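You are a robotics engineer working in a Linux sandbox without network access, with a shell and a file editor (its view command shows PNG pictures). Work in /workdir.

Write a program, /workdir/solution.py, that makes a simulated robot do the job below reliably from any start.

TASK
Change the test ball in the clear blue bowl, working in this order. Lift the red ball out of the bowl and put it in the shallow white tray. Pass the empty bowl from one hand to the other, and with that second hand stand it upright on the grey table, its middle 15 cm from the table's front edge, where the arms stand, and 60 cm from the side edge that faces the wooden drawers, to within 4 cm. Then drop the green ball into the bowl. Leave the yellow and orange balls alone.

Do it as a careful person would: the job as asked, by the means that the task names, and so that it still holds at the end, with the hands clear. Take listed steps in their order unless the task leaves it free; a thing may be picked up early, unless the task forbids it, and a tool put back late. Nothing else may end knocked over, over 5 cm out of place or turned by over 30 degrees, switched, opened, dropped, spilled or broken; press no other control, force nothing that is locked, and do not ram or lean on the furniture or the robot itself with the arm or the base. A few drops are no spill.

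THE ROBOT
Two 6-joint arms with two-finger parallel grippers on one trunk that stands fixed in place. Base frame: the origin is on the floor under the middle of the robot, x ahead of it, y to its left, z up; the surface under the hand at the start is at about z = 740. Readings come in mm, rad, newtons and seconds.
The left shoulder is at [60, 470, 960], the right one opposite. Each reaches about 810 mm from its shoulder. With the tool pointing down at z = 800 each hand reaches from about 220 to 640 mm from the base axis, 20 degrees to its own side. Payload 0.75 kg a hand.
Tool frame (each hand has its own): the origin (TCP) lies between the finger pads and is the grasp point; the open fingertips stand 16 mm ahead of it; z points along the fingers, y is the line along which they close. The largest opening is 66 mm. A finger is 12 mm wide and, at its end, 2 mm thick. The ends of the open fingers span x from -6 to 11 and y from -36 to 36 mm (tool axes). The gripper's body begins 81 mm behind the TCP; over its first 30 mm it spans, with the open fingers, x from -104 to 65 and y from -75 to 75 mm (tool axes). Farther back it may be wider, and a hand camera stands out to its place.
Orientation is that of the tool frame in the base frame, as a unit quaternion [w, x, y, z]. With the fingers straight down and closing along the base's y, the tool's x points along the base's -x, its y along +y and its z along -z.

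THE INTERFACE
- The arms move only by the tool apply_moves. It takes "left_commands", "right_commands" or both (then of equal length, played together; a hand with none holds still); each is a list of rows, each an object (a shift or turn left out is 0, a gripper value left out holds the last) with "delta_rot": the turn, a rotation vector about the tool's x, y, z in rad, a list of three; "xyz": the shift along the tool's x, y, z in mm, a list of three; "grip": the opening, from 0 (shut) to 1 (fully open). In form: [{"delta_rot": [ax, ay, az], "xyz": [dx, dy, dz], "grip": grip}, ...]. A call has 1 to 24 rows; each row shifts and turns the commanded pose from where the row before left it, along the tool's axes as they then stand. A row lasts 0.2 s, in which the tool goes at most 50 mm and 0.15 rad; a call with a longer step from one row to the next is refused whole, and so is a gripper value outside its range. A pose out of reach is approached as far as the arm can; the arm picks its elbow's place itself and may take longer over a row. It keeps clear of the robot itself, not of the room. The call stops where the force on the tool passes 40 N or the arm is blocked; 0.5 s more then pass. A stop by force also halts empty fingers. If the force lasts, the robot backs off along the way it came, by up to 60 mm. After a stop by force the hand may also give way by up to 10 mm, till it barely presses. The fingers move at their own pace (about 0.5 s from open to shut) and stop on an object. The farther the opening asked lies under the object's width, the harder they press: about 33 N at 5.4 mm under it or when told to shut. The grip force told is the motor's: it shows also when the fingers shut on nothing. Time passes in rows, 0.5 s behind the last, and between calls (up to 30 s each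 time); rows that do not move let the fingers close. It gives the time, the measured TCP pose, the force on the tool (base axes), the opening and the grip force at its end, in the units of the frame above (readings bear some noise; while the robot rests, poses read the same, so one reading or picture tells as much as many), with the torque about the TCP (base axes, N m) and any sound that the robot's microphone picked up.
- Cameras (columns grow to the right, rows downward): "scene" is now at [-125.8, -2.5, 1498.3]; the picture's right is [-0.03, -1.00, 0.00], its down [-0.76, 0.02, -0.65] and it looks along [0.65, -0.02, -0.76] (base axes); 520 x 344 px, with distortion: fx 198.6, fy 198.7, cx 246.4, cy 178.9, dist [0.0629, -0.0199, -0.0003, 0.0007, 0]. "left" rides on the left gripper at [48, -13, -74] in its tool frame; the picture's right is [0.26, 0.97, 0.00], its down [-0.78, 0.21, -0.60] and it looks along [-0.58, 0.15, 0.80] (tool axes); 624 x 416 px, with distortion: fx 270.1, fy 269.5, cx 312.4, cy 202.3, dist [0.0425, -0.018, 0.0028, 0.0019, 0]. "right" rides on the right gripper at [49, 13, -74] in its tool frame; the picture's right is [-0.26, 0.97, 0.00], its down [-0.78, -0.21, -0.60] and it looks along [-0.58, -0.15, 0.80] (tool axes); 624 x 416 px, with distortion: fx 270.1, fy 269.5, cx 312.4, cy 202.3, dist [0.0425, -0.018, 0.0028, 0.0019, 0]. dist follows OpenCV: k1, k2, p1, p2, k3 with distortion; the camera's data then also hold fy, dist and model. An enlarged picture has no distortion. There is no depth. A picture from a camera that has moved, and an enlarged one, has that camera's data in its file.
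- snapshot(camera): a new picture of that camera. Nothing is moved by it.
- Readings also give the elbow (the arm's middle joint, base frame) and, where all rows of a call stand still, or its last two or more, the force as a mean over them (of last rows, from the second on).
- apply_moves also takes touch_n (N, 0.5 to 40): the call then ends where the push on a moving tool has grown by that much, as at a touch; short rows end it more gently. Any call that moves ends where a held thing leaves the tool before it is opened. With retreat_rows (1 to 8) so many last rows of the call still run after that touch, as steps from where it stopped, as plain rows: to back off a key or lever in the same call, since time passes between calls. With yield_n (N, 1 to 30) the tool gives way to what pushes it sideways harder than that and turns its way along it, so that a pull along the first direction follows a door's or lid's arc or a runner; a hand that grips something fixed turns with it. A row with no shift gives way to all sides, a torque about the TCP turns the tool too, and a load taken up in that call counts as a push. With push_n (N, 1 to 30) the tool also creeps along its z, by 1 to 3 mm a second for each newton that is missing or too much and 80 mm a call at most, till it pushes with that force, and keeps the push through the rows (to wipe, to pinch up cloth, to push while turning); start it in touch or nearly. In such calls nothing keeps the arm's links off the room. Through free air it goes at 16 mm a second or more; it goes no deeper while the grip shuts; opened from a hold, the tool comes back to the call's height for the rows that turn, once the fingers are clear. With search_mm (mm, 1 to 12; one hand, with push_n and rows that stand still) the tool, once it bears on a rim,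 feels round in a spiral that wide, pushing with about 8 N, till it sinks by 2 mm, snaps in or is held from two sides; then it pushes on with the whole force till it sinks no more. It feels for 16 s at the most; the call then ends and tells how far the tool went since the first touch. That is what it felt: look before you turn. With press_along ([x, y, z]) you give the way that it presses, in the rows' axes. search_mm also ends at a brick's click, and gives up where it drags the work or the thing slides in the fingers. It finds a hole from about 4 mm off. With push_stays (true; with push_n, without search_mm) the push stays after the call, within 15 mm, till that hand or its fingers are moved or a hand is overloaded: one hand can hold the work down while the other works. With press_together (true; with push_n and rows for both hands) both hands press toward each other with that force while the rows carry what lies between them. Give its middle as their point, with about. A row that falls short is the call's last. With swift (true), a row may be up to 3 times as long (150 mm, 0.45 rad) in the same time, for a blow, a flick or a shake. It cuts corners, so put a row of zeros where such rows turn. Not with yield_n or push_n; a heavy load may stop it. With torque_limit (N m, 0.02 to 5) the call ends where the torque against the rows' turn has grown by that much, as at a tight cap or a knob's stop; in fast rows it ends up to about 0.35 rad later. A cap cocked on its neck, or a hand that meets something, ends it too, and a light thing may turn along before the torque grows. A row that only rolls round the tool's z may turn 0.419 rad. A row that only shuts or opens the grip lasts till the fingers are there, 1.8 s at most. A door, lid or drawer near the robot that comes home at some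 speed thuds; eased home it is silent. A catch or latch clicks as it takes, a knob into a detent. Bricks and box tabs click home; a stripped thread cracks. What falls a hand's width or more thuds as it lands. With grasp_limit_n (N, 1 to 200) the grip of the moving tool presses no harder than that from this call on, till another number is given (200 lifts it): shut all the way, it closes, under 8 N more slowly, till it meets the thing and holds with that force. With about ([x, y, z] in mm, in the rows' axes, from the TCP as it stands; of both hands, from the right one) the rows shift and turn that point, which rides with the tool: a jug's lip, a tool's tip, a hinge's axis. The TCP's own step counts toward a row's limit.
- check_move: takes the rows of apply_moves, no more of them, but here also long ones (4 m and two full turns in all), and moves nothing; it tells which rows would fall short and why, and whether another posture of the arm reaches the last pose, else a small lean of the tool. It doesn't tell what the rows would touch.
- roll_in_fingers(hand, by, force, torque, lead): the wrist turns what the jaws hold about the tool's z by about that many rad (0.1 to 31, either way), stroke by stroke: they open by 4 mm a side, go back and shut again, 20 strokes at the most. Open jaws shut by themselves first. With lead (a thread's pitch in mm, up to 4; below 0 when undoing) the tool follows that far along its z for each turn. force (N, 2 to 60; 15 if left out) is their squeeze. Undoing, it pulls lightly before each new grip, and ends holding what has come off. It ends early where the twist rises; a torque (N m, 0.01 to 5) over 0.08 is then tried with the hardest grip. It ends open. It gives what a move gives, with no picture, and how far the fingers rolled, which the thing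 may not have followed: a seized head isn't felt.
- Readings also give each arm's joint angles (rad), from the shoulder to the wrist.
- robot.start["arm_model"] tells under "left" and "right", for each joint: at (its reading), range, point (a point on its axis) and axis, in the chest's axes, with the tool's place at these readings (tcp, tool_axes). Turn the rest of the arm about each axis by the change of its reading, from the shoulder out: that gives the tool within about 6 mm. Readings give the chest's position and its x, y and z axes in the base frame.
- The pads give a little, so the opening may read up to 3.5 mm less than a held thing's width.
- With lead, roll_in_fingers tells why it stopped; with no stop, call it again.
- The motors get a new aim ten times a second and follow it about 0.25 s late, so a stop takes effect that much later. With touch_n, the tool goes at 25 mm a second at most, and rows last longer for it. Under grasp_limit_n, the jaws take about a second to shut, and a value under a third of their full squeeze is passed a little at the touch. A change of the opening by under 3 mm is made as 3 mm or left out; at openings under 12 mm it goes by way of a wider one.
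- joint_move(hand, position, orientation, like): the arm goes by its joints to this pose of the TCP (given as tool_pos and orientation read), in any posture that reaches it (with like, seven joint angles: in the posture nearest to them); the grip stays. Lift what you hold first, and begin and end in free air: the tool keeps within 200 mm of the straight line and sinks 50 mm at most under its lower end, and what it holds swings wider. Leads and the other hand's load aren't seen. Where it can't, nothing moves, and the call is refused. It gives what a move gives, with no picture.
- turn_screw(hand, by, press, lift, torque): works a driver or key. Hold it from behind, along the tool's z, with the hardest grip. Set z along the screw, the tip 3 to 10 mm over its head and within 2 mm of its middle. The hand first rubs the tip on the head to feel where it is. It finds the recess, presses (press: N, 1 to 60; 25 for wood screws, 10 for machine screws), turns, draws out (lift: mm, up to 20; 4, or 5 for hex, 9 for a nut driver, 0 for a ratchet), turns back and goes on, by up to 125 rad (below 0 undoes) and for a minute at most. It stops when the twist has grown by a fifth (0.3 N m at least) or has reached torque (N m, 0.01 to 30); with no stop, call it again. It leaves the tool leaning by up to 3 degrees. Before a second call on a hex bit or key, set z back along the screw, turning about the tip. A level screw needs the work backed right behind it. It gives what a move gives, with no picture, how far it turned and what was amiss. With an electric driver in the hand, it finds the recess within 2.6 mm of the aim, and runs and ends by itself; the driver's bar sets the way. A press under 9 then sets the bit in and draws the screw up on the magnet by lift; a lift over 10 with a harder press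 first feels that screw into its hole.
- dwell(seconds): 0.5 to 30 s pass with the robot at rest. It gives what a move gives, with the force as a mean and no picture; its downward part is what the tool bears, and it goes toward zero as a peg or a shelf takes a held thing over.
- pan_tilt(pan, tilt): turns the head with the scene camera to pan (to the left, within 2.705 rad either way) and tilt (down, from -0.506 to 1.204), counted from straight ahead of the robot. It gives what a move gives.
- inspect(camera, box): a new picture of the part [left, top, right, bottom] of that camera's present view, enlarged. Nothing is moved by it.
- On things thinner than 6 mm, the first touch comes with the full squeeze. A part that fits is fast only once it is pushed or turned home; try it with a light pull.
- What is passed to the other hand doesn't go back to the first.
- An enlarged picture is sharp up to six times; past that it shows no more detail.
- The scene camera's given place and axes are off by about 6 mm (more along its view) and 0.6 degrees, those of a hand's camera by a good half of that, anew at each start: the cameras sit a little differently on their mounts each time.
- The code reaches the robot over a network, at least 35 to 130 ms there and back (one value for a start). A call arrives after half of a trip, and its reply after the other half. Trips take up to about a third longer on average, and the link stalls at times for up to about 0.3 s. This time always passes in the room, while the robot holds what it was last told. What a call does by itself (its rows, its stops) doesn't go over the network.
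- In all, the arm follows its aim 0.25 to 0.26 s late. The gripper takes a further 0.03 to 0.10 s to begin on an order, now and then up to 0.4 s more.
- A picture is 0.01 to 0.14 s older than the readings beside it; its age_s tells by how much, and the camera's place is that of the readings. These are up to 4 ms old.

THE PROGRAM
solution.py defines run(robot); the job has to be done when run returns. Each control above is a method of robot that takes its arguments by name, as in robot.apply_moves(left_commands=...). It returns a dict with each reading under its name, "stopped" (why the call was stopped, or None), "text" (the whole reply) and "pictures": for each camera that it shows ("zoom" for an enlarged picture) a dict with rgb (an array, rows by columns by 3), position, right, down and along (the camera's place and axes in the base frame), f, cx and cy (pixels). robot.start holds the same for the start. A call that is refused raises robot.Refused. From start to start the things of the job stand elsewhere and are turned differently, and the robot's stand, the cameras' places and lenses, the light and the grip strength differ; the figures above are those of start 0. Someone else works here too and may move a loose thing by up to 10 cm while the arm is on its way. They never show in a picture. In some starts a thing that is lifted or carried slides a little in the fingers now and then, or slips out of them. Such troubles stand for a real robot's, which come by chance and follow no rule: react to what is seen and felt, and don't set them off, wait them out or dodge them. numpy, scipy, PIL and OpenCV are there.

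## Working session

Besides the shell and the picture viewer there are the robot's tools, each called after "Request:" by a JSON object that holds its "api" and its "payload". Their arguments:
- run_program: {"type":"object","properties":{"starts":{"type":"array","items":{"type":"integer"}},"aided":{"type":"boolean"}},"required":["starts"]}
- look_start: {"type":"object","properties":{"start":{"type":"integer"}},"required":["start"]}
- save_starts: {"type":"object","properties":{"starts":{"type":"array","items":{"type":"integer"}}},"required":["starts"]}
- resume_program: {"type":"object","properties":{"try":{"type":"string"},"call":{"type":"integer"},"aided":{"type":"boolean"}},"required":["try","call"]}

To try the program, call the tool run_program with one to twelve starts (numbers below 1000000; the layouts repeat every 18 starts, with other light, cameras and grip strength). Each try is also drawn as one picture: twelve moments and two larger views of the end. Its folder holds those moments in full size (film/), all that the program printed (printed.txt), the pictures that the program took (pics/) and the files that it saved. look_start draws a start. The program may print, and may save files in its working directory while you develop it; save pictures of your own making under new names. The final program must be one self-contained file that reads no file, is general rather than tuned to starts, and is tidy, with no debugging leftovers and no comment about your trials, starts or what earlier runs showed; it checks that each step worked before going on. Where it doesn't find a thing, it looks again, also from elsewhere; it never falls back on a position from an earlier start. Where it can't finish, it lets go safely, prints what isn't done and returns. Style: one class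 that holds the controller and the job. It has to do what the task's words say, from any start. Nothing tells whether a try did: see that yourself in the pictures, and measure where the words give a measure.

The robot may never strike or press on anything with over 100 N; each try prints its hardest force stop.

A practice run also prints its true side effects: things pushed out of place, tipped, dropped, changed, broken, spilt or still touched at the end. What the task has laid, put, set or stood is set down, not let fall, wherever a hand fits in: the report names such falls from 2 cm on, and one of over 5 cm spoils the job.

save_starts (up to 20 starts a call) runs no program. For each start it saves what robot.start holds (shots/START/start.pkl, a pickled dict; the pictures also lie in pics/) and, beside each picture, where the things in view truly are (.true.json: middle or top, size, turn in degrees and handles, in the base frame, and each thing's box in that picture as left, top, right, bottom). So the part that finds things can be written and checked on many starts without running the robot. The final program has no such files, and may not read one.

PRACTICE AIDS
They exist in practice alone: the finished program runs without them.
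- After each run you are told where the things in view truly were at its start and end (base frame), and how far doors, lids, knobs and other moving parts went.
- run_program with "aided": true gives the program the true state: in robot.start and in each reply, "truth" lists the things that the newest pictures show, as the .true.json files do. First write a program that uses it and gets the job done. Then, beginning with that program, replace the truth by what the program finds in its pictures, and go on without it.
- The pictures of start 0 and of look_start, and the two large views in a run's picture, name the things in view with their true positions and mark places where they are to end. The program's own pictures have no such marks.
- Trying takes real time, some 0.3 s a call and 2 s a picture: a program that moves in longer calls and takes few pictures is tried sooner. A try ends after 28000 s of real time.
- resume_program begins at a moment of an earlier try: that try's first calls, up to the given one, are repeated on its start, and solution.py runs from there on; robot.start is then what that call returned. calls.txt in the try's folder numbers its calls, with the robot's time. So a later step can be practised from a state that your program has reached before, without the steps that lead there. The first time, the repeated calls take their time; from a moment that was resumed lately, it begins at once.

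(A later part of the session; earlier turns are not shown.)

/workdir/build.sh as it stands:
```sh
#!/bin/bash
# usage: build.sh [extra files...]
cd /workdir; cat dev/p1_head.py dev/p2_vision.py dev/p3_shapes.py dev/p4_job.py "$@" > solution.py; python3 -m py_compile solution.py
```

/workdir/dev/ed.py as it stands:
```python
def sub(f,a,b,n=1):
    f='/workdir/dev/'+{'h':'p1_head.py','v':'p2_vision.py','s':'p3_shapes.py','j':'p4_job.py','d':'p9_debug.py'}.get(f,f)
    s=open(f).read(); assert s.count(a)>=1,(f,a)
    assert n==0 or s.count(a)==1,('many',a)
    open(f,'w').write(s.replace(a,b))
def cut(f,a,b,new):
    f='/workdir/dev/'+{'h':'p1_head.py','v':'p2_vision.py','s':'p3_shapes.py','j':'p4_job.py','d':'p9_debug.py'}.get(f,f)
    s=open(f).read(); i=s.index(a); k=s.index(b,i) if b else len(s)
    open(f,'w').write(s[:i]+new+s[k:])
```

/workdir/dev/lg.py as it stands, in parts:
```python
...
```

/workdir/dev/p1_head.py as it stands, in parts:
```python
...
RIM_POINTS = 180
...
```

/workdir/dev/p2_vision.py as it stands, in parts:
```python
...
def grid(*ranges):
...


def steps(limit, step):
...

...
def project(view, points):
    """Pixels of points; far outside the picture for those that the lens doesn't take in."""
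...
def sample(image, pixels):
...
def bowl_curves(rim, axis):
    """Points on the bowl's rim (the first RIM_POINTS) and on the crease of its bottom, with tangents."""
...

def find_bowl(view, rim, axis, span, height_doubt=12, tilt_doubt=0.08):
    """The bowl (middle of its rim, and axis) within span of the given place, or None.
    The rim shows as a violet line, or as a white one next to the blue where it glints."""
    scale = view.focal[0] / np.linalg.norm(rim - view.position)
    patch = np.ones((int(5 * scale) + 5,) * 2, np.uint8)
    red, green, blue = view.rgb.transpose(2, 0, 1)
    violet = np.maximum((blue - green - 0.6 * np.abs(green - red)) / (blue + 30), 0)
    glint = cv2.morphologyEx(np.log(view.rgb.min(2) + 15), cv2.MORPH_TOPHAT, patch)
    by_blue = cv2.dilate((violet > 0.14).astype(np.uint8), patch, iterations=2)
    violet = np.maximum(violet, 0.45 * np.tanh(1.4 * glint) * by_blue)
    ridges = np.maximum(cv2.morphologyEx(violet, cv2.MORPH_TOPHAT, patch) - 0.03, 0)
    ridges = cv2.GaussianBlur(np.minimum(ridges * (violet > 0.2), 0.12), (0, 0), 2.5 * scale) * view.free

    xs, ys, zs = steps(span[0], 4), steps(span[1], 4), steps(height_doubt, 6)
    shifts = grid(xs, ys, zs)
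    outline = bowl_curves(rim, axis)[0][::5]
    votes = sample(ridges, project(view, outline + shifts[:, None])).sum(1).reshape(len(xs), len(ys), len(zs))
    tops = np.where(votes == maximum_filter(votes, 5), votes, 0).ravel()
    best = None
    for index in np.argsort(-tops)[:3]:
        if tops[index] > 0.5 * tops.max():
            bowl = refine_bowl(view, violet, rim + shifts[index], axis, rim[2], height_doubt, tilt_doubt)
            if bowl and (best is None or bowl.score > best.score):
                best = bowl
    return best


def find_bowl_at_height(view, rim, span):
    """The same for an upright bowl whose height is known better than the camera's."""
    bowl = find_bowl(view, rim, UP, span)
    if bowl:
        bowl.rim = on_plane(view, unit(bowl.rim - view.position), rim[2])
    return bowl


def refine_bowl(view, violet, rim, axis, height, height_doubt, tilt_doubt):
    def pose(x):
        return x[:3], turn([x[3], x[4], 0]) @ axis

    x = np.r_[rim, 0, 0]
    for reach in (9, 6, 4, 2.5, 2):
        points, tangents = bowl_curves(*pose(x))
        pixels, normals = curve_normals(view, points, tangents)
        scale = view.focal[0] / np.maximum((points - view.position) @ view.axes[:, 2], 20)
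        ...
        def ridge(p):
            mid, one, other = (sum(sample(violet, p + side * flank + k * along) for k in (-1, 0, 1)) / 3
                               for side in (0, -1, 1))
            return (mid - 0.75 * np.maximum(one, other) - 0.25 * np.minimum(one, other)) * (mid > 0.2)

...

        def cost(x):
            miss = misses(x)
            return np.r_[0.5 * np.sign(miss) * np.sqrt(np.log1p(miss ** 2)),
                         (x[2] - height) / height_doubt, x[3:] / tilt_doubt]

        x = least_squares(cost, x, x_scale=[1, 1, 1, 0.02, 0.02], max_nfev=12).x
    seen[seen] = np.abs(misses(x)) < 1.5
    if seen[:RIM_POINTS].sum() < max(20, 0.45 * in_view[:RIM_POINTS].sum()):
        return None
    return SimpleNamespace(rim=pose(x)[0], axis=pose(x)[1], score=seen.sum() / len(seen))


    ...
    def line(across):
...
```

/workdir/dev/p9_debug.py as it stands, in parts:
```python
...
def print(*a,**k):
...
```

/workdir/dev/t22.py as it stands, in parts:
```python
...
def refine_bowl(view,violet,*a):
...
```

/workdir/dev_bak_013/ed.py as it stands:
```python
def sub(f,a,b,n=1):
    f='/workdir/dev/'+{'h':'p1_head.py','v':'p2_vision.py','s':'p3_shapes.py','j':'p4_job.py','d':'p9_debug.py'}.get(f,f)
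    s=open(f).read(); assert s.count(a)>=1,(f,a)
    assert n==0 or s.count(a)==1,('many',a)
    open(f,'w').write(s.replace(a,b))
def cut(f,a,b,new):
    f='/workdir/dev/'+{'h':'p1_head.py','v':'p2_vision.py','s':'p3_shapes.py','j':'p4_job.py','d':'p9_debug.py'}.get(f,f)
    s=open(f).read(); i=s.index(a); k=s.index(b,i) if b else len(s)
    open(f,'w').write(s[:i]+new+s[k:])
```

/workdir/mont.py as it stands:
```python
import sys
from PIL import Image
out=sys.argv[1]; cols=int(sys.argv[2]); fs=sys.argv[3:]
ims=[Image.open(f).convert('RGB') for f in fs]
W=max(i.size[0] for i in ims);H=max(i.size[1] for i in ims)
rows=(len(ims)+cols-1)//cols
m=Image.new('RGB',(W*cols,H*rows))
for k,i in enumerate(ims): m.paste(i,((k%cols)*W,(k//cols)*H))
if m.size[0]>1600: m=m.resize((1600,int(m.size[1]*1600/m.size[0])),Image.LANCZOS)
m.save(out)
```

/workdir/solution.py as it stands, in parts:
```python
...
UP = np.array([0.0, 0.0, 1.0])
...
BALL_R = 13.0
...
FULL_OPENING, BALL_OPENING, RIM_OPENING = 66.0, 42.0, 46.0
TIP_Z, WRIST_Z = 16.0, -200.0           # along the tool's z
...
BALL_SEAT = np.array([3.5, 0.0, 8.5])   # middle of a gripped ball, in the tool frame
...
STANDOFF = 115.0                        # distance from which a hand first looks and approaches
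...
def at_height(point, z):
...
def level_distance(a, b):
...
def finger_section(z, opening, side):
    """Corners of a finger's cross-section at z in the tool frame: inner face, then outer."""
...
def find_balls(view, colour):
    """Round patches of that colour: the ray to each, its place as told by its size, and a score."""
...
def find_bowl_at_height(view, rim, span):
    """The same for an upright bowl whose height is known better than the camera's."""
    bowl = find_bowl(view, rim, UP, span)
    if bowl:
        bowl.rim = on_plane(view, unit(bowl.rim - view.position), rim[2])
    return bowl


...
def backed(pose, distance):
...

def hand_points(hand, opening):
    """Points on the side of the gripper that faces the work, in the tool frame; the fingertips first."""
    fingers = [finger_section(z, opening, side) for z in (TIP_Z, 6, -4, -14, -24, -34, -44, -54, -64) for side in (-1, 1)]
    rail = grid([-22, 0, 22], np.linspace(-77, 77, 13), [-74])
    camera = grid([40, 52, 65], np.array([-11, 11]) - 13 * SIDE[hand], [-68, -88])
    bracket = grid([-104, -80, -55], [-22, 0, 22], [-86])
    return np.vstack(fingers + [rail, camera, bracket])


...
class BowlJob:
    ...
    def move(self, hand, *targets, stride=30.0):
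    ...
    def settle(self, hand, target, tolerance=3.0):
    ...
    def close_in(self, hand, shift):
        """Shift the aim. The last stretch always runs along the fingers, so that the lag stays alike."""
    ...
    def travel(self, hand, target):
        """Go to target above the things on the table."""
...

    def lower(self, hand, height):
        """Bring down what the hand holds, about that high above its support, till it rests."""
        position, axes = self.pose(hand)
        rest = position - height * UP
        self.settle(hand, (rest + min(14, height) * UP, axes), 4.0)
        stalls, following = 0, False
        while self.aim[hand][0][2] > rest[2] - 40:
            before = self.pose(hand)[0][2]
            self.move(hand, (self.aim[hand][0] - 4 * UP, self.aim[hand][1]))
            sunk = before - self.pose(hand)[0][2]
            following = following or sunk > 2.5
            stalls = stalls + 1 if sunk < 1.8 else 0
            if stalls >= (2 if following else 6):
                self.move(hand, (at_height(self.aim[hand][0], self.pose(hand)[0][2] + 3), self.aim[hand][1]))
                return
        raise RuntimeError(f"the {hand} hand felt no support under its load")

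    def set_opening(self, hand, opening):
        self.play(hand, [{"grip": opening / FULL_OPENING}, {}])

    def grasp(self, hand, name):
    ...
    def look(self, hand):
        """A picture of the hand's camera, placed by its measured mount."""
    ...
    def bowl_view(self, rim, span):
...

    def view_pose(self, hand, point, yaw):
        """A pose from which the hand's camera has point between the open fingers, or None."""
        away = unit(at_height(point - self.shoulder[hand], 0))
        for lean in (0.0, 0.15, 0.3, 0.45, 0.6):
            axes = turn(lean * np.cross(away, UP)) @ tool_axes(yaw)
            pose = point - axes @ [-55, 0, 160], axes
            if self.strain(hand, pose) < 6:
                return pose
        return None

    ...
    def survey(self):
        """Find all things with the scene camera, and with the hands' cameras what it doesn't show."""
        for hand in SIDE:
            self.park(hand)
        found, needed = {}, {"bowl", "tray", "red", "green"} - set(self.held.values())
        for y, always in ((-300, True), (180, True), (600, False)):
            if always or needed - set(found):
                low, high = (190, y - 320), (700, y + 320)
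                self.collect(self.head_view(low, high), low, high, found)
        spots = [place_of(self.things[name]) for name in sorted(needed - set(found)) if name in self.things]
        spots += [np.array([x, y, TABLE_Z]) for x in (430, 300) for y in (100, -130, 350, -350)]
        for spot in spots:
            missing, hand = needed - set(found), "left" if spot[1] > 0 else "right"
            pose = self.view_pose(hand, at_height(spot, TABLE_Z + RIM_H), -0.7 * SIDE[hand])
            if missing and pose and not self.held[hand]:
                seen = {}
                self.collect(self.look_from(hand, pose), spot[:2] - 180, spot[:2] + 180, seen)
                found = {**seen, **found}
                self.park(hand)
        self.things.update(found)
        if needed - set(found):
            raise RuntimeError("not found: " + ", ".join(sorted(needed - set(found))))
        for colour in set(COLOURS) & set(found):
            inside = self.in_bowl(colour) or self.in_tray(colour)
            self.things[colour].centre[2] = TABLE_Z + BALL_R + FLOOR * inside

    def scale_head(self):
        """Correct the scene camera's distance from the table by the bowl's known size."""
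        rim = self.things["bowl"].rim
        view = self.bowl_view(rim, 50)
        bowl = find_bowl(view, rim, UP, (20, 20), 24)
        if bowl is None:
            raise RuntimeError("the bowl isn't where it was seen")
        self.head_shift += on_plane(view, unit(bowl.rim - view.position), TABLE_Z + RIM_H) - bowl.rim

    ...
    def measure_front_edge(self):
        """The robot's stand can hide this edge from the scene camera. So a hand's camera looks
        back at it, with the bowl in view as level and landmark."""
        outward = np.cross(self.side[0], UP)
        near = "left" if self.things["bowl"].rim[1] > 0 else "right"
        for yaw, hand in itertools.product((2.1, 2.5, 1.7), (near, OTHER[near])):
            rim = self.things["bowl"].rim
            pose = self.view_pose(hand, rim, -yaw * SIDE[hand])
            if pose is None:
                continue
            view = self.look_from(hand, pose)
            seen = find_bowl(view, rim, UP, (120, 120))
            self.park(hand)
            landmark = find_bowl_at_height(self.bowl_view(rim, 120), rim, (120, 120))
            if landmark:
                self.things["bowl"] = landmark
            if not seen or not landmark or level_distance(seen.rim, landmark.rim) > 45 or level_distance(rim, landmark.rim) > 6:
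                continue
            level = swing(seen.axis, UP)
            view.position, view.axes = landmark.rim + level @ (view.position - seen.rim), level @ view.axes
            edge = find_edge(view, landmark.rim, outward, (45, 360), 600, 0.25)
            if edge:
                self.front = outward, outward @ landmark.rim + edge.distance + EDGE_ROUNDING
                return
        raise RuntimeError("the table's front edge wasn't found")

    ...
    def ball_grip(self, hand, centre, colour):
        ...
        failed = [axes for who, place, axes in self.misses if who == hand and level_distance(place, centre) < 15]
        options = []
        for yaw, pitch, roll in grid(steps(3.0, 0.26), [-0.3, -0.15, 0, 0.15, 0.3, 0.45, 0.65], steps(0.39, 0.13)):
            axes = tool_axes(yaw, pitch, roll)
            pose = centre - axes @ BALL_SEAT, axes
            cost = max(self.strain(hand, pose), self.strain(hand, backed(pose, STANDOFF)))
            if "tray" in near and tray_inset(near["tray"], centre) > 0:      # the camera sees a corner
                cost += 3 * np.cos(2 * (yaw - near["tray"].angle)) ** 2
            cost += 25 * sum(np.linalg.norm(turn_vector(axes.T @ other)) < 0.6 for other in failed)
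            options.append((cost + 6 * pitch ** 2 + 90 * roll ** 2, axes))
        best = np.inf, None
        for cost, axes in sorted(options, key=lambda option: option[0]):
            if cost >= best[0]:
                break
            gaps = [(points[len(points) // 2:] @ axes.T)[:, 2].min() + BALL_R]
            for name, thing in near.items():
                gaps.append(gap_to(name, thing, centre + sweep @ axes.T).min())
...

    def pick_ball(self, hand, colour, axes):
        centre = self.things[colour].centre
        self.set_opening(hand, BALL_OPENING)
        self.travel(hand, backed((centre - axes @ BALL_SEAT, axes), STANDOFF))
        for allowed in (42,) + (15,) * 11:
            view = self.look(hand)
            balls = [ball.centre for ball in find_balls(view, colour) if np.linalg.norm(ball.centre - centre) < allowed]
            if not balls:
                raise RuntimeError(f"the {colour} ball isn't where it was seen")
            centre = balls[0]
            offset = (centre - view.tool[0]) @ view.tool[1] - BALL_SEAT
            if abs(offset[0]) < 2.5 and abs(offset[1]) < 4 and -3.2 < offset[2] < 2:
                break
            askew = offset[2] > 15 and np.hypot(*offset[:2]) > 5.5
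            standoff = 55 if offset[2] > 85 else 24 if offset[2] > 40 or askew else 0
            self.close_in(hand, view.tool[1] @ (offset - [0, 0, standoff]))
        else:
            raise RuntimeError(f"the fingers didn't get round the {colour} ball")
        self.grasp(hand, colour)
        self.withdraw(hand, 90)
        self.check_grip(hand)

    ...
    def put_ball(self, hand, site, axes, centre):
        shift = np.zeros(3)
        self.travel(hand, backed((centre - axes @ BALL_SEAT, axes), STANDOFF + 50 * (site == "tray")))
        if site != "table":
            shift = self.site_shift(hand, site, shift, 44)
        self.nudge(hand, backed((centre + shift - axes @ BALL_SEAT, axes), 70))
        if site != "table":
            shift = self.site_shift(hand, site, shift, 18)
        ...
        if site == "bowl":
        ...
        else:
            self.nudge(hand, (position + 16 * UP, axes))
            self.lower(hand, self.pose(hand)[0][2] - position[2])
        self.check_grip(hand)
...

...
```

View /tmp/m.png

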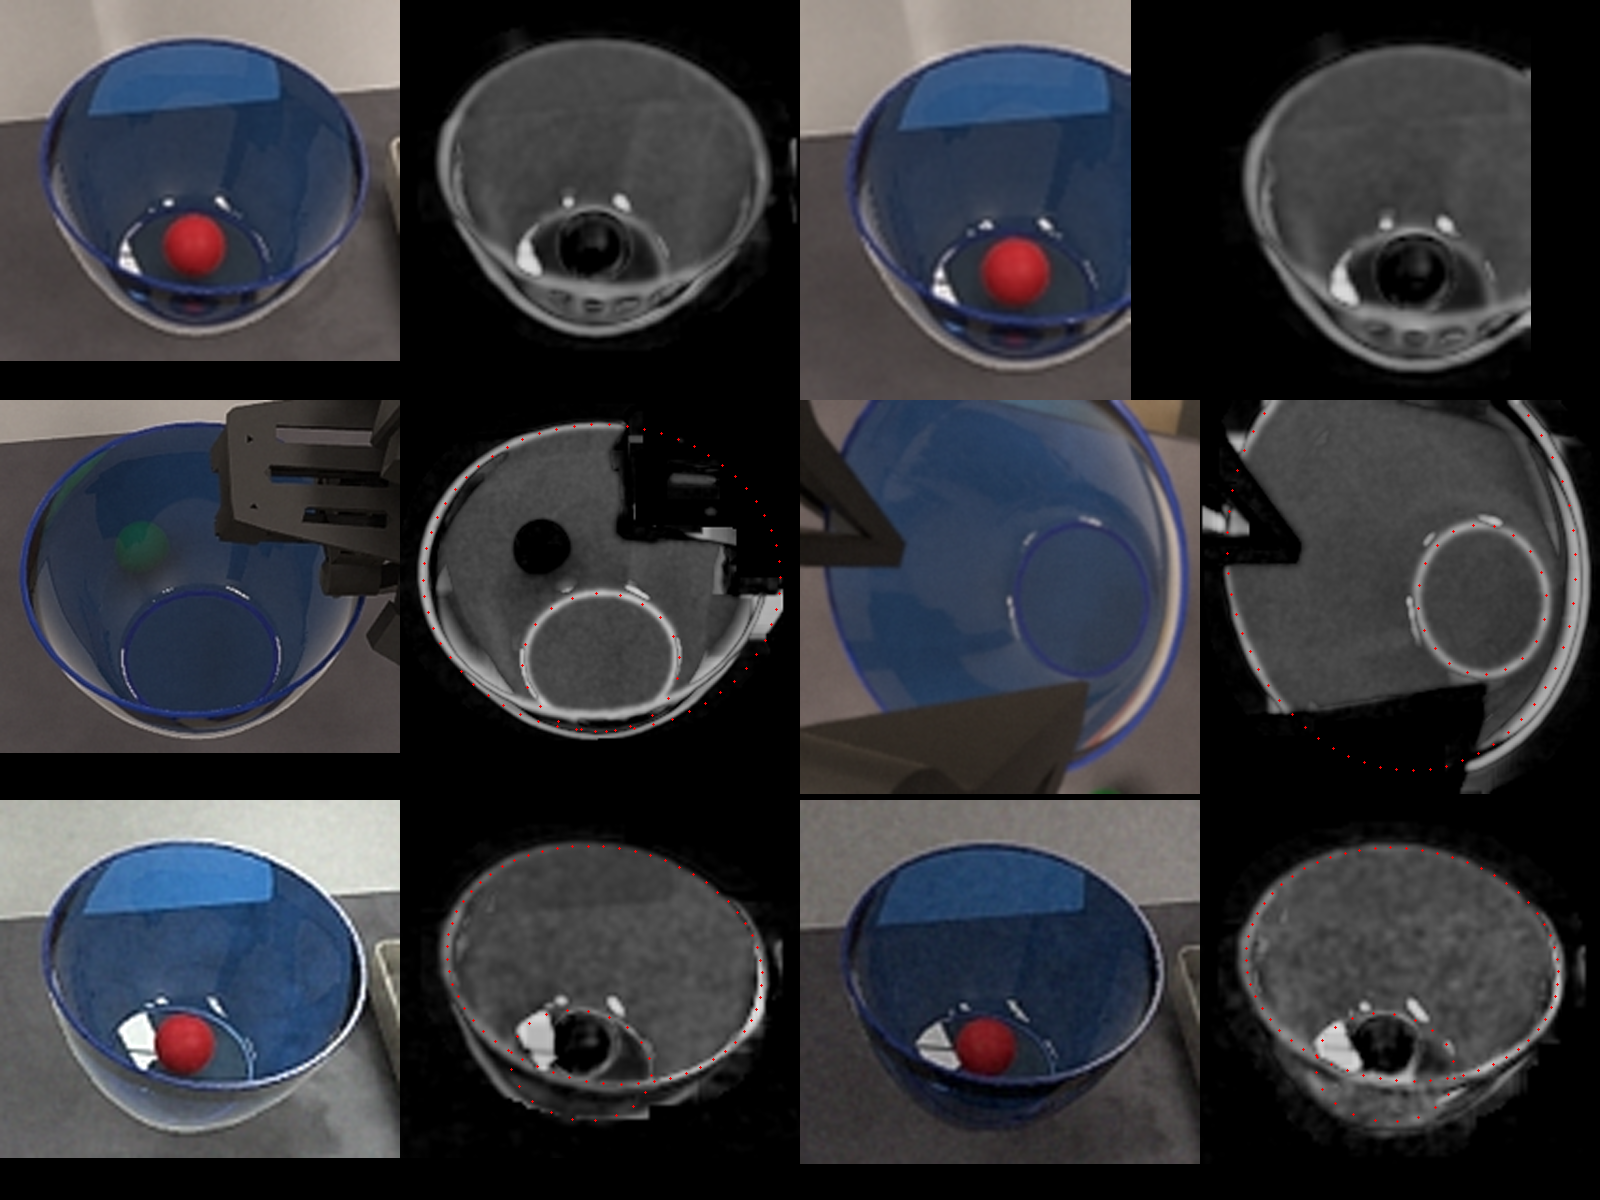

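```bash
cd /workdir && cat > /tmp/e.py <<'EOF'
exec(open('dev/ed.py').read())
cut('v','''def find_bowl(view''','''def find_bowl_at_height''','''def find_bowl(view, rim, axis, span, height_doubt=12, tilt_doubt=0.08):
    """The bowl (middle of its rim, and axis) within span of the given place, or None.
    The rim shows as a violet line. If too little of that is seen, its white glints count as well."""
    scale = view.focal[0] / np.linalg.norm(rim - view.position)
    patch = np.ones((int(5 * scale) + 5,) * 2, np.uint8)
    red, green, blue = view.rgb.transpose(2, 0, 1)
    violet = np.maximum((blue - green - 0.6 * np.abs(green - red)) / (blue + 30), 0)
    glint = 0.45 * np.tanh(1.4 * cv2.morphologyEx(np.log(view.rgb.min(2) + 15), cv2.MORPH_TOPHAT, patch))
    glint *= cv2.dilate((violet > 0.14).astype(np.uint8), patch, iterations=2)

    xs, ys, zs = steps(span[0], 4), steps(span[1], 4), steps(height_doubt, 6)
    shifts = grid(xs, ys, zs)
    outlines = project(view, bowl_curves(rim, axis)[0][::5] + shifts[:, None])
    best = None
    for signal in (violet, np.maximum(violet, glint)):
        ridges = np.clip(cv2.morphologyEx(signal, cv2.MORPH_TOPHAT, patch) - 0.03, 0, 0.12) * (signal > 0.2)
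        ridges = cv2.GaussianBlur(ridges, (0, 0), 2.5 * scale) * view.free
        votes = sample(ridges, outlines).sum(1).reshape(len(xs), len(ys), len(zs))
        tops = np.where(votes == maximum_filter(votes, 5), votes, 0).ravel()
        for index in np.argsort(-tops)[:3]:
            if tops[index] > 0.5 * tops.max():
                bowl = refine_bowl(view, signal, rim + shifts[index], axis, rim[2], height_doubt, tilt_doubt)
                if bowl and (best is None or bowl.score > best.score):
                    best = bowl
        if best and best.cover > 0.6:
            break
    return best


''')
sub('v','''def refine_bowl(view, violet,''','''def refine_bowl(view, signal,''')
sub('v','''sum(sample(violet, p + side''','''sum(sample(signal, p + side''')
sub('v','''    if seen[:RIM_POINTS].sum() < max(20, 0.45 * in_view[:RIM_POINTS].sum()):
        return None
    return SimpleNamespace(rim=pose(x)[0], axis=pose(x)[1], score=seen.sum() / len(seen))''','''    cover = seen[:RIM_POINTS].sum() / max(in_view[:RIM_POINTS].sum(), 45)
    if cover < 0.45:
        return None
    return SimpleNamespace(rim=pose(x)[0], axis=pose(x)[1], cover=cover, score=seen.mean())''')
EOF
python3 /tmp/e.py;  python3 dev/t20.py /tmp/r1.pkl 013 011 & (python3 dev/t20.py /tmp/r2.pkl 014 012) ; wait; python3 dev/t21.py /tmp/r1.pkl /tmp/r2.pkl | grep -v "014_start28 .. .*None\|014_start28 1.. .*None"
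```

```text
013_start14 5 scene old None new (array([ 467.7, -193.9,  820. ]), np.float64(0.51))
013_start14 65 scene old None new (array([ 473.9, -197.1,  811.5]), np.float64(0.46))
014_start28 5 scene old None new (array([ 396.2, -218.9,  816.5]), np.float64(0.42))
012_start10 5 scene old None new (array([ 419.7, -216. ,  818.5]), np.float64(0.57))
012_start10 55 scene old None new (array([ 426. , -219.1,  810.7]), np.float64(0.53))
scene 394 mean [0.  2.5 0. ] sd [0.1 5.9 0.2] score pct [[32.1 48.5 82.1]
 [34.2 51.6 82.1]]
013_start13 100 hand d 0.0 dz -3.3 t 0.0 0.49 0.49
hand 350 mean [0. 0. 0.] sd [0.1 0.3 0.1] score pct [[16.7 28.7 50. ]
 [16.7 28.7 50. ]]
```

```bash
cd /workdir && awk '{ if ($0 ~ /#(10[2-9]|11[0-2]|12[1-7])\]/) print }' runs/014_start22/debug.txt | grep -v ball_grip | cut -c1-200; echo; awk '{ if ($0 ~ /#(9[5-9]|10[0-9])\]/) print }' runs/014_start20/debug.txt | grep "TRUTH\|pick_\|put_\|Setb" | cut -c1-200;  python3 dev/show.py 014_start22 111 123 125 127
```

```text
[ 132.4 #102]       move left 8 pos [531.5 126.4 814.7] lag [ 3.1 -0.5  6.2] F [ 5.5 -1.8  6.6] w 41.7  
[ 134.7 #103]     find_balls [green] -> [<centre=[518.1 109.1 750.4] score=0.92>] 0.0s tool [530.1 127.8 814. ]
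[ 134.7 #104]       move left 5 pos [521.7 116.6 781.5] lag [ 2.3 -1.6  5.6] F [ 5.3 -2.2  4.4] w 41.7  
[ 136.4 #105]     find_balls [green] -> [<centre=[517.6 109.3 751.2] score=0.96>] 0.0s tool [520.2 118.  781.1]
[ 136.4 #106]       move left 4 pos [517.6 110.9 762.3] lag [ 2.4 -0.5  7.4] F [2.2 0.6 8.7] w 42.1  
[ 137.9 #107]     find_balls [green] -> [<centre=[517.6 109.1 751.1] score=0.77>] 0.0s tool [516.1 112.2 761.7]
[ 137.9 #108]       move left 5 pos [517.  112.4 762. ] lag [1.9 2.2 8.8] F [-13.9  11.2  13. ] w 42.5  
[ 139.5 #109]     find_balls [green] -> [<centre=[517.6 108.9 751.1] score=0.77>] 0.0s tool [515.6 113.6 761.8]
[ 139.5 #110]       move left 5 pos [517.6 109.8 762.3] lag [ 2.   2.4 11. ] F [-22.5  18.1  13.6] w 42.9  
[ 141.3 #111]     find_balls [green] -> [<centre=[517.5 108.9 750.8] score=0.75>] 0.0s tool [516.3 111.3 761.6]
[ 141.3 #111] grasp [left green]
[ 141.3 #112]       move left 2 pos [518.2 108.6 760.3] lag [2.6 1.2 9. ] F [ 26.8 -15.   -0.2] w 26.1 stopped in row 1 (left hand): the force on the tool passed its limit at 40 N (the readings are fr
[ 141.3 #112]    TRUTH [('ball', [521.0, 107.0, 753.0], 15)]
[ 142.3 #112] PRINT Setback: the left hand was stopped: stopped in row 1 (left hand): the force on the tool passed its limit at 40 N (the readings are from after the stop); the commanded pose is now t
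[ 142.3 #112] free_hands []
[ 142.3 #112] release [right 42.00]
[ 155.5 #121]       move left 2 pos [ 391.   337.6 1048.4] lag [ 1.  -2.4 -1.6] F [12.2 -5.8  2.4] w 41.7  ['stops so far: 1, the hardest at 40 N']
[ 159.6 #122]       move left 12 pos [538.  120.7 883.1] lag [-0.2  1.6  7.6] F [-25.3  18.2  -2.2] w 41.7  ['stops so far: 1, the hardest at 40 N']
[ 162.6 #123]     find_balls [green] -> [<centre=[519.1 104.6 752.8] score=1.00>] 0.0s tool [538.7 120.9 882.6]
[ 162.6 #124]       move left 9 pos [521.3 111.8 819.7] lag [ 1.7  0.5 11. ] F [ 1.2 -0.5  6.1] w 41.7  ['stops so far: 1, the hardest at 40 N']
[ 165.0 #125]     find_balls [green] -> [<centre=[518.4 105.4 753.1] score=0.71>] 0.0s tool [521.9 112.3 819.3]
[ 165.0 #126]       move left 5 pos [517.7 110.9 782.4] lag [-0.3  1.6  7.6] F [-10.9   9.1   3.3] w 41.7  ['stops so far: 1, the hardest at 40 N']
[ 166.7 #127]     find_balls [green] -> [] 0.0s tool [518.4 111.3 781.9]
[ 166.7 #127] PRINT Setback: the green ball isn't where it was seen
[ 166.7 #127] free_hands []
[ 166.7 #127] release [right 42.00]

[ 127.3 #95]    TRUTH [('bowl', [336.0, 270.0, 778.0], 0)]
[ 127.3 #96]    TRUTH [('bowl', [335.0, 282.0, 778.0], 0)]
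[ 133.2 #102]    TRUTH [('ball', [426.0, 127.0, 752.0], 11)]
[ 134.5 #103]    TRUTH [('ball', [422.0, 130.0, 752.0], 11)]
[ 135.7 #104]    TRUTH [('ball', [422.0, 130.0, 758.0], 11)]
[ 136.7 #105]    TRUTH [('ball', [421.0, 130.0, 844.0], 11)]
[ 139.1 #105] put_ball [left bowl R(x[-0.71  0.7   0.  ] z[ 0.  0. -1.]) [326.2 216.7 767. ]]
[ 139.1 #106]    TRUTH [('ball', [326.0, 219.0, 878.0], 11)]
[ 141.7 #107] PRINT Setback: the bowl isn't where it was seen
[ 141.7 #108]    TRUTH [('ball', [325.0, 219.0, 878.0], 11)]
[ 143.5 #109]    TRUTH [('ball', [324.0, 220.0, 882.0], 11)]
```

View /tmp/m.png

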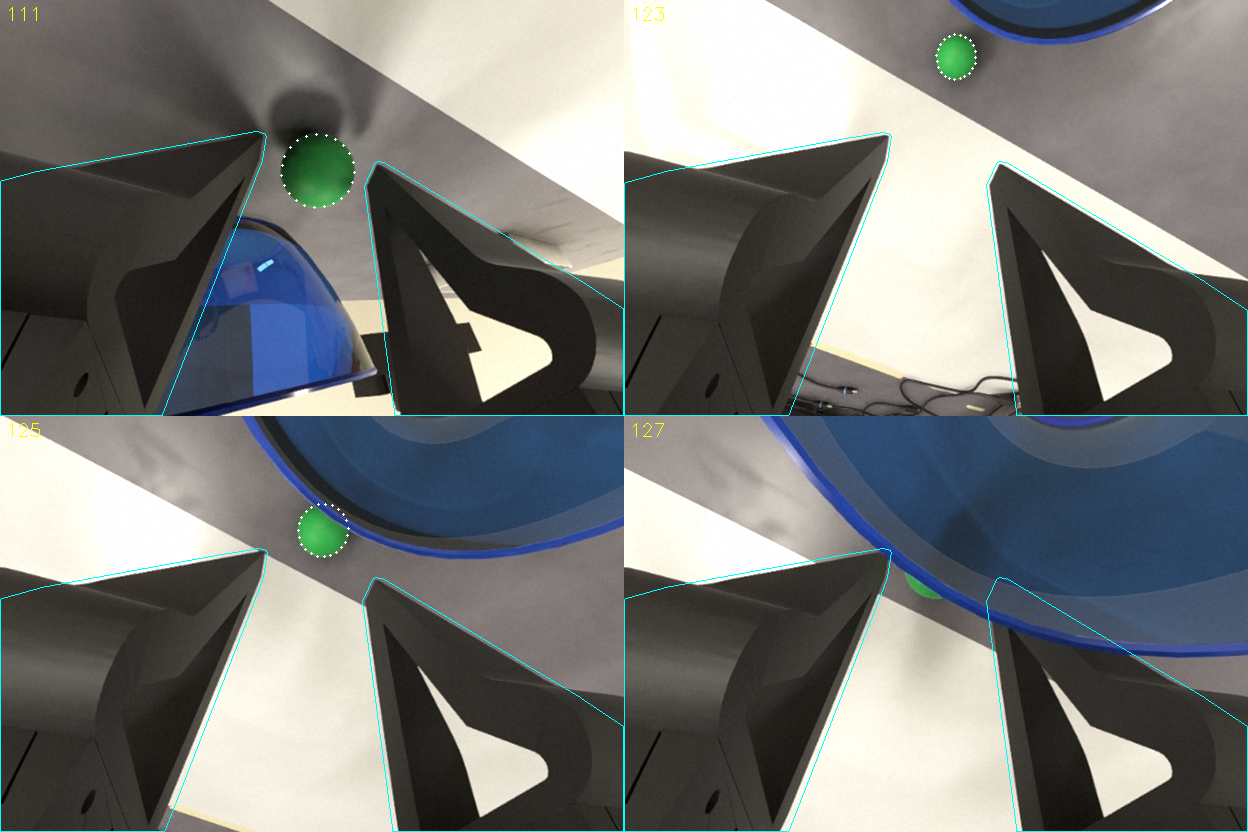

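```bash
cd /workdir && grep "pick_ball\|put_ball" runs/014_start22/debug.txt | cut -c1-200; awk '/put_ball \[.* tray/{on=1} on{print} /survey/{if(on)exit}' runs/014_start27/debug.txt | cut -c1-200
```

```text
[  17.8 #13] pick_ball [right red R(x[-0.86 -0.49 -0.15] z[ 0.13  0.07 -0.99])]
[  36.4 #27] put_ball [right tray R(x[-0.71 -0.7   0.  ] z[ 0.  0. -1.]) [ 462. -148.  757.]]
[ 124.1 #97] pick_ball [left green R(x[ 0.92  0.27 -0.3 ] z[-0.2  -0.33 -0.92])]
[ 155.5 #120] pick_ball [left green R(x[-0.97 -0.26  0.  ] z[ 0.03 -0.13 -0.99])]
[ 178.3 #136] pick_ball [left green R(x[ 0.95  0.27 -0.15] z[-0.07 -0.29 -0.96])]
[ 200.1 #150] put_ball [left bowl R(x[-0.71  0.7   0.  ] z[ 0.  0. -1.]) [433.4 105.1 767. ]]
[  34.7 #27] put_ball [left tray R(x[-0.46  0.78 -0.43] z[ 0.22 -0.38 -0.9 ]) [470. -70. 757.]]
[  34.7 #28]       move left 13 pos [433.4  -5.1 895. ] lag [  0.    2.5 -19.7] F [ 12.1 -13.7  -2.1] w 22.6  
[  34.7 #28]    TRUTH [('ball', [434.0, -8.0, 887.0], 14)]
[  37.8 #29]     find_tray  -> <centre=[458. -82. 740.] angle=95.74 score=0.54> 0.0s tool [432.1  -5.  895. ]
[  37.8 #30]       move left 8 pos [442.6 -34.8 850.2] lag [0.3 3.  1.2] F [-10.5  13.7   3.3] w 22.6  
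[  37.8 #30]    TRUTH [('ball', [443.0, -38.0, 842.0], 19)]
[  40.1 #31]     find_tray  -> <centre=[458. -84. 740.] angle=92.87 score=0.40> 0.0s tool [441.5 -34.8 850.3]
[  40.1 #32]     find_balls [red] -> [<centre=[442.7 -36.7 842.5] score=0.42>] 0.0s tool [441.5 -34.8 850.3]
[  40.1 #32] ball_in_hand  => [1.6 0.1 8. ] 0.0s
[  40.1 #33]       move left 8 pos [458.1 -63.4 780.1] lag [1.5 1.9 0.4] F [-15.7  23.    3.5] w 22.6  
[  40.1 #33]    TRUTH [('ball', [459.0, -67.0, 772.0], 17)]
[  42.5 #33] lower [left 15.21]
[  42.5 #34]       move left 2 pos [458.  -63.7 776.2] lag [1.4 1.6 0.5] F [-16.3  22.6   5.2] w 22.6  
[  42.5 #34]    TRUTH [('ball', [459.0, -67.0, 768.0], 17)]
[  43.5 #35]       move left 2 pos [458.3 -63.8 771.8] lag [1.7 1.5 0.1] F [-15.7  20.2   5.9] w 22.6  
[  43.5 #35]    TRUTH [('ball', [459.0, -67.0, 764.0], 17)]
[  44.4 #36]       move left 2 pos [458.9 -64.5 770. ] lag [2.3 0.8 2.3] F [-7.2 10.4  4.7] w 22.6  
[  44.4 #36]    TRUTH [('ball', [459.0, -68.0, 762.0], 17)]
[  45.4 #37]       move left 2 pos [458.8 -64.7 766.4] lag [2.2 0.6 2.7] F [-6.9  8.1  5.2] w 22.6  
[  45.4 #37]    TRUTH [('ball', [459.0, -68.0, 759.0], 17)]
[  46.4 #38]       move left 2 pos [459.3 -65.2 764.9] lag [2.7 0.1 5.2] F [0.2 1.2 5.3] w 22.6  
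[  46.4 #38]    TRUTH [('ball', [460.0, -68.0, 757.0], 17)]
[  47.4 #39]       move left 2 pos [459.4 -65.4 763.7] lag [ 2.8 -0.1  8. ] F [-11.3  17.5   8.9] w 22.6  
[  47.4 #39]    TRUTH [('ball', [460.0, -69.0, 756.0], 17), ('ball t', [460.0, -85.0, 752.0], 0), ('ball', [442.0, -125.0, 757.0], 0), ('ball', [478.0, -125.0, 757.0], 0)]
[  48.3 #40]       move left 2 pos [459.4 -65.4 763.8] lag [ 2.8 -0.1 -2.9] F [  9.2 -11.3  -0.3] w 22.6  
[  49.3 #40] release [left 38.00]
[  49.3 #41]       move left 5 pos [457.6 -64.4 764. ] lag [ 1.   0.9 -2.7] F [-12.   16.    2.9] w 37.8  
[  49.3 #41]    TRUTH [('ball', [455.0, -69.0, 757.0], 22), ('ball t', [452.0, -87.0, 752.0], 0), ('ball', [474.0, -125.0, 757.0], 17), ('ball', [438.0, -125.0, 757.0], 17)]
[  50.9 #42]       move left 2 pos [456.  -62.3 763.9] lag [ -0.6   3.  -14.1] F [-3.4  5.4 -2.3] w 37.8  
[  50.9 #42]    TRUTH [('ball', [454.0, -67.0, 757.0], 22), ('ball t', [450.0, -84.0, 752.0], 0), ('ball', [472.0, -123.0, 757.0], 17), ('ball', [436.0, -123.0, 757.0], 17)]
[  51.9 #43]       move left 2 pos [455.  -61.1 764.1] lag [ -1.6   4.2 -20.9] F [ 4.7 -6.7 -6.2] w 37.8  
[  51.9 #43]    TRUTH [('ball', [453.0, -66.0, 757.0], 22), ('ball t', [449.0, -83.0, 752.0], 0), ('ball', [471.0, -121.0, 757.0], 17), ('ball', [435.0, -122.0, 757.0], 17)]
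[  52.9 #44]       move left 2 pos [453.5 -59.4 764.2] lag [ -3.1   5.9 -27.8] F [-0.9  1.5 -7.2] w 37.8  
[  52.9 #44]    TRUTH [('ball', [452.0, -65.0, 757.0], 22), ('ball t', [448.0, -82.0, 752.0], 0), ('ball', [470.0, -120.0, 757.0], 17), ('ball', [434.0, -120.0, 757.0], 17)]
[  53.8 #45]       move left 8 pos [438.1 -35.4 842.2] lag [ -1.2  -0.4 -21.8] F [ 14.8 -19.2  -6.2] w 37.8  
[  56.0 #45] survey []
```

```bash
cd /workdir && cat > /tmp/a.py <<'EOF'
import re,glob,numpy as np
num=lambda s:[float(x) for x in re.findall(r'-?\d+\.?\d*',s)]
for d in sorted(glob.glob('runs/01[2-4]_start*')):
    L=open(d+'/debug.txt').read().split('\n'); pos=None; pick=None; site=None; rest=None; on=False
    for l in L:
        if 'find_balls' in l and 'centre' in l and site is None: pick=num(l.split('centre=')[1])[2]
        if 'pick_ball' in l: site=None
        if 'put_ball' in l: site=l.split()[l.split().index('put_ball')+2]; hand=l.split('put_ball [')[1].split()[0]; zax=num(l.split(' z[')[1])[2]
        m=re.search(r'move \w+ \d+ pos \[([^\]]*)\]',l)
        if m: pos=num(m.group(1))
        if ' lower [' in l and site in('tray','table'): rest=pos[2]-num(l.split('lower')[1])[0]; on=True
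        if ' release ' in l and on:
            on=False; print(d[5:],site,hand,'lean %.0f'%np.degrees(np.arccos(-zax)),'contact-rest %.1f'%(pos[2]-rest),'pick err %.1f'%(pick-(757 if site=='tray' else 753))); site='x'
EOF
python3 /tmp/a.py
```

```text
012_start1 tray right lean 8 contact-rest -0.3 pick err 1.7
012_start10 tray right lean 0 contact-rest -1.8 pick err 1.1
012_start6 tray right lean 0 contact-rest -0.8 pick err 2.8
012_start8 tray right lean 8 contact-rest -1.2 pick err 1.5
012_start9 tray left lean 26 contact-rest -0.5 pick err 1.3
013_start11 tray left lean 8 contact-rest -4.7 pick err -0.9
013_start12 tray left lean 16 contact-rest -3.3 pick err -0.1
013_start13 tray right lean 0 contact-rest -1.5 pick err 1.4
013_start14 tray right lean 0 contact-rest -2.0 pick err 1.2
013_start15 tray right lean 0 contact-rest -0.7 pick err 2.6
013_start16 tray right lean 0 contact-rest -1.0 pick err 0.9
013_start17 tray right lean 0 contact-rest -3.7 pick err -3.8
013_start7 tray left lean 16 contact-rest -4.7 pick err 0.1
013_start7 table left lean 8 contact-rest -3.1 pick err -1.6
013_start9 tray left lean 26 contact-rest -0.7 pick err 1.1
014_start18 tray right lean 0 contact-rest -1.9 pick err 1.0
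014_start19 tray right lean 0 contact-rest -0.9 pick err 2.2
014_start20 tray right lean 8 contact-rest -1.7 pick err 1.7
014_start20 table left lean 8 contact-rest -1.0 pick err -0.5
014_start21 tray right lean 0 contact-rest -1.4 pick err 1.0
014_start22 tray right lean 0 contact-rest -1.4 pick err 0.6
014_start23 tray right lean 0 contact-rest -1.1 pick err 1.6
014_start24 tray right lean 0 contact-rest -1.5 pick err 2.6
014_start25 tray left lean 26 contact-rest -2.4 pick err -1.0
014_start26 tray right lean 8 contact-rest -0.9 pick err 2.1
014_start27 tray left lean 26 contact-rest -1.1 pick err 0.9
014_start29 tray left lean 8 contact-rest -4.2 pick err -1.0
```

```bash
cd /workdir && cat > /tmp/e.py <<'EOF'
exec(open('dev/ed.py').read())
cut('j','''    def lower(self, hand, height):''','''    def set_opening''','''    def lower(self, hand, height, graze=False):
        """Bring down what the hand holds, about that high above its support, till it rests. With
        graze, stop as soon as it is at the support, lest the fingers drag a light one along."""
        position, axes = self.pose(hand)
        rest = position - height * UP
        self.settle(hand, (rest + min(14, height) * UP, axes), 4.0)
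        stalls, following = 0, False
        while not (graze and self.pose(hand)[0][2] < rest[2] + 2.5):
            if self.aim[hand][0][2] < rest[2] - 40:
                raise RuntimeError(f"the {hand} hand felt no support under its load")
            before = self.pose(hand)[0][2]
            self.move(hand, (self.aim[hand][0] - 4 * UP, self.aim[hand][1]))
            sunk = before - self.pose(hand)[0][2]
            following = following or sunk > 2.5
            stalls = stalls + 1 if sunk < 1.8 else 0
            if stalls >= (2 if following else 6):
                self.move(hand, (at_height(self.aim[hand][0], self.pose(hand)[0][2] + 3), self.aim[hand][1]))
                return

''')
sub('j','''            self.lower(hand, self.pose(hand)[0][2] - position[2])''','''            self.lower(hand, self.pose(hand)[0][2] - position[2], graze=site == "tray")''')
cut('j','''    def pick_ball(self''','''        self.grasp(hand, colour)''','''    def pick_ball(self, hand, colour, axes):
        centre, seat = self.things[colour].centre, ball_seat(axes)
        self.set_opening(hand, BALL_OPENING)
        self.travel(hand, backed((centre - axes @ seat, axes), STANDOFF))
        for count in range(10):
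            view = self.look(hand)
            balls = [ball.centre for ball in find_balls(view, colour)
                     if np.linalg.norm(ball.centre - centre) < (15 if count else 42)]
            if not balls:
                raise RuntimeError(f"the {colour} ball isn't where it was seen")
            centre = balls[0]
            offset = (centre - view.tool[0]) @ view.tool[1] - seat
            if np.all(np.abs(offset + 0.6 * UP) < np.array([2.5, 4, 2.6]) * np.clip(count / 3.5, 1, 1.5)):
                break
            askew = offset[2] > 15 and np.hypot(*offset[:2]) > 5.5
            standoff = 55 if offset[2] > 85 else 24 if offset[2] > 40 or askew else 0
            self.close_in(hand, view.tool[1] @ (offset - standoff * UP))
        else:
            raise RuntimeError(f"the fingers didn't get round the {colour} ball")
''')
sub('s','''def hand_points(''','''def ball_seat(axes):
    """Where a lying ball is gripped: nearer the tips if a leaning hand would touch the floor."""
    tips = np.vstack([finger_section(TIP_Z, BALL_OPENING, side) for side in (-1, 1)]) - BALL_SEAT
    return BALL_SEAT + np.clip(3.5 - BALL_R - (tips @ axes[2]).min(), 0, 2.5) * UP


def hand_points(''')
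sub('j','cost += 25 * sum(','cost += 8 * sum(')
sub('j','''    def view_pose(''','''    def sight_bowl(self, bowl):
        """The standing bowl as the scene camera shows it enlarged; if it doesn't, as given."""
        return find_bowl_at_height(self.bowl_view(bowl.rim, 120), bowl.rim, (120, 120)) or bowl

    def view_pose(''')
sub('j','''            raise RuntimeError("not found: " + ", ".join(sorted(needed - set(found))))
''','''            raise RuntimeError("not found: " + ", ".join(sorted(needed - set(found))))
        self.things["bowl"] = self.sight_bowl(self.things["bowl"])
''')
sub('j','''        if bowl is None:
            raise RuntimeError("the bowl isn't where it was seen")
        self.head_shift += on_plane''','''        if bowl:
            self.head_shift += on_plane''')
sub('j','''            landmark = find_bowl_at_height(self.bowl_view(rim, 120), rim, (120, 120))
            if landmark:
                self.things["bowl"] = landmark
            if not seen or not landmark or level_distance(seen.rim, landmark.rim) > 45 or level_distance(rim, landmark.rim) > 6:
                continue
''','''            landmark = self.things["bowl"] = self.sight_bowl(self.things["bowl"])
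            if not seen or level_distance(seen.rim, landmark.rim) > 45 or level_distance(rim, landmark.rim) > 6:
                continue
''')
EOF
python3 /tmp/e.py && ./build.sh dev/p9_debug.py && python3 -c "import ast;ast.parse(open('solution.py').read())"; for d in runs/014_start*; do echo $d $(awk '/pick_ball|take_rim/{if(n)printf "%d ",n; n=0; on=1} / grasp |Setback/{if(on)printf "%d ",n; on=0;n=0} /find_balls|find_bowl/{if(on)n++}' $d/debug.txt) $(grep find_edge $d/debug.txt | grep tool | sed 's/.*score=\([0-9]*\).*/\1/'| head -3); done
```

```text
runs/014_start18 4 3 4 5 170
runs/014_start19 5 3 3 5 342
runs/014_start20 4 3 3 4 3 4 300
runs/014_start21 4 4 3 4 302
runs/014_start22 4 3 3 6 3 4 256
runs/014_start23 4 3 3 4 341
runs/014_start24 4 3 3 4 323
runs/014_start25 4 3 3 4 251
runs/014_start26 4 3 3 4 300
runs/014_start27 4 3 3 4 266
runs/014_start28
runs/014_start29 4 3 5 4 273
```

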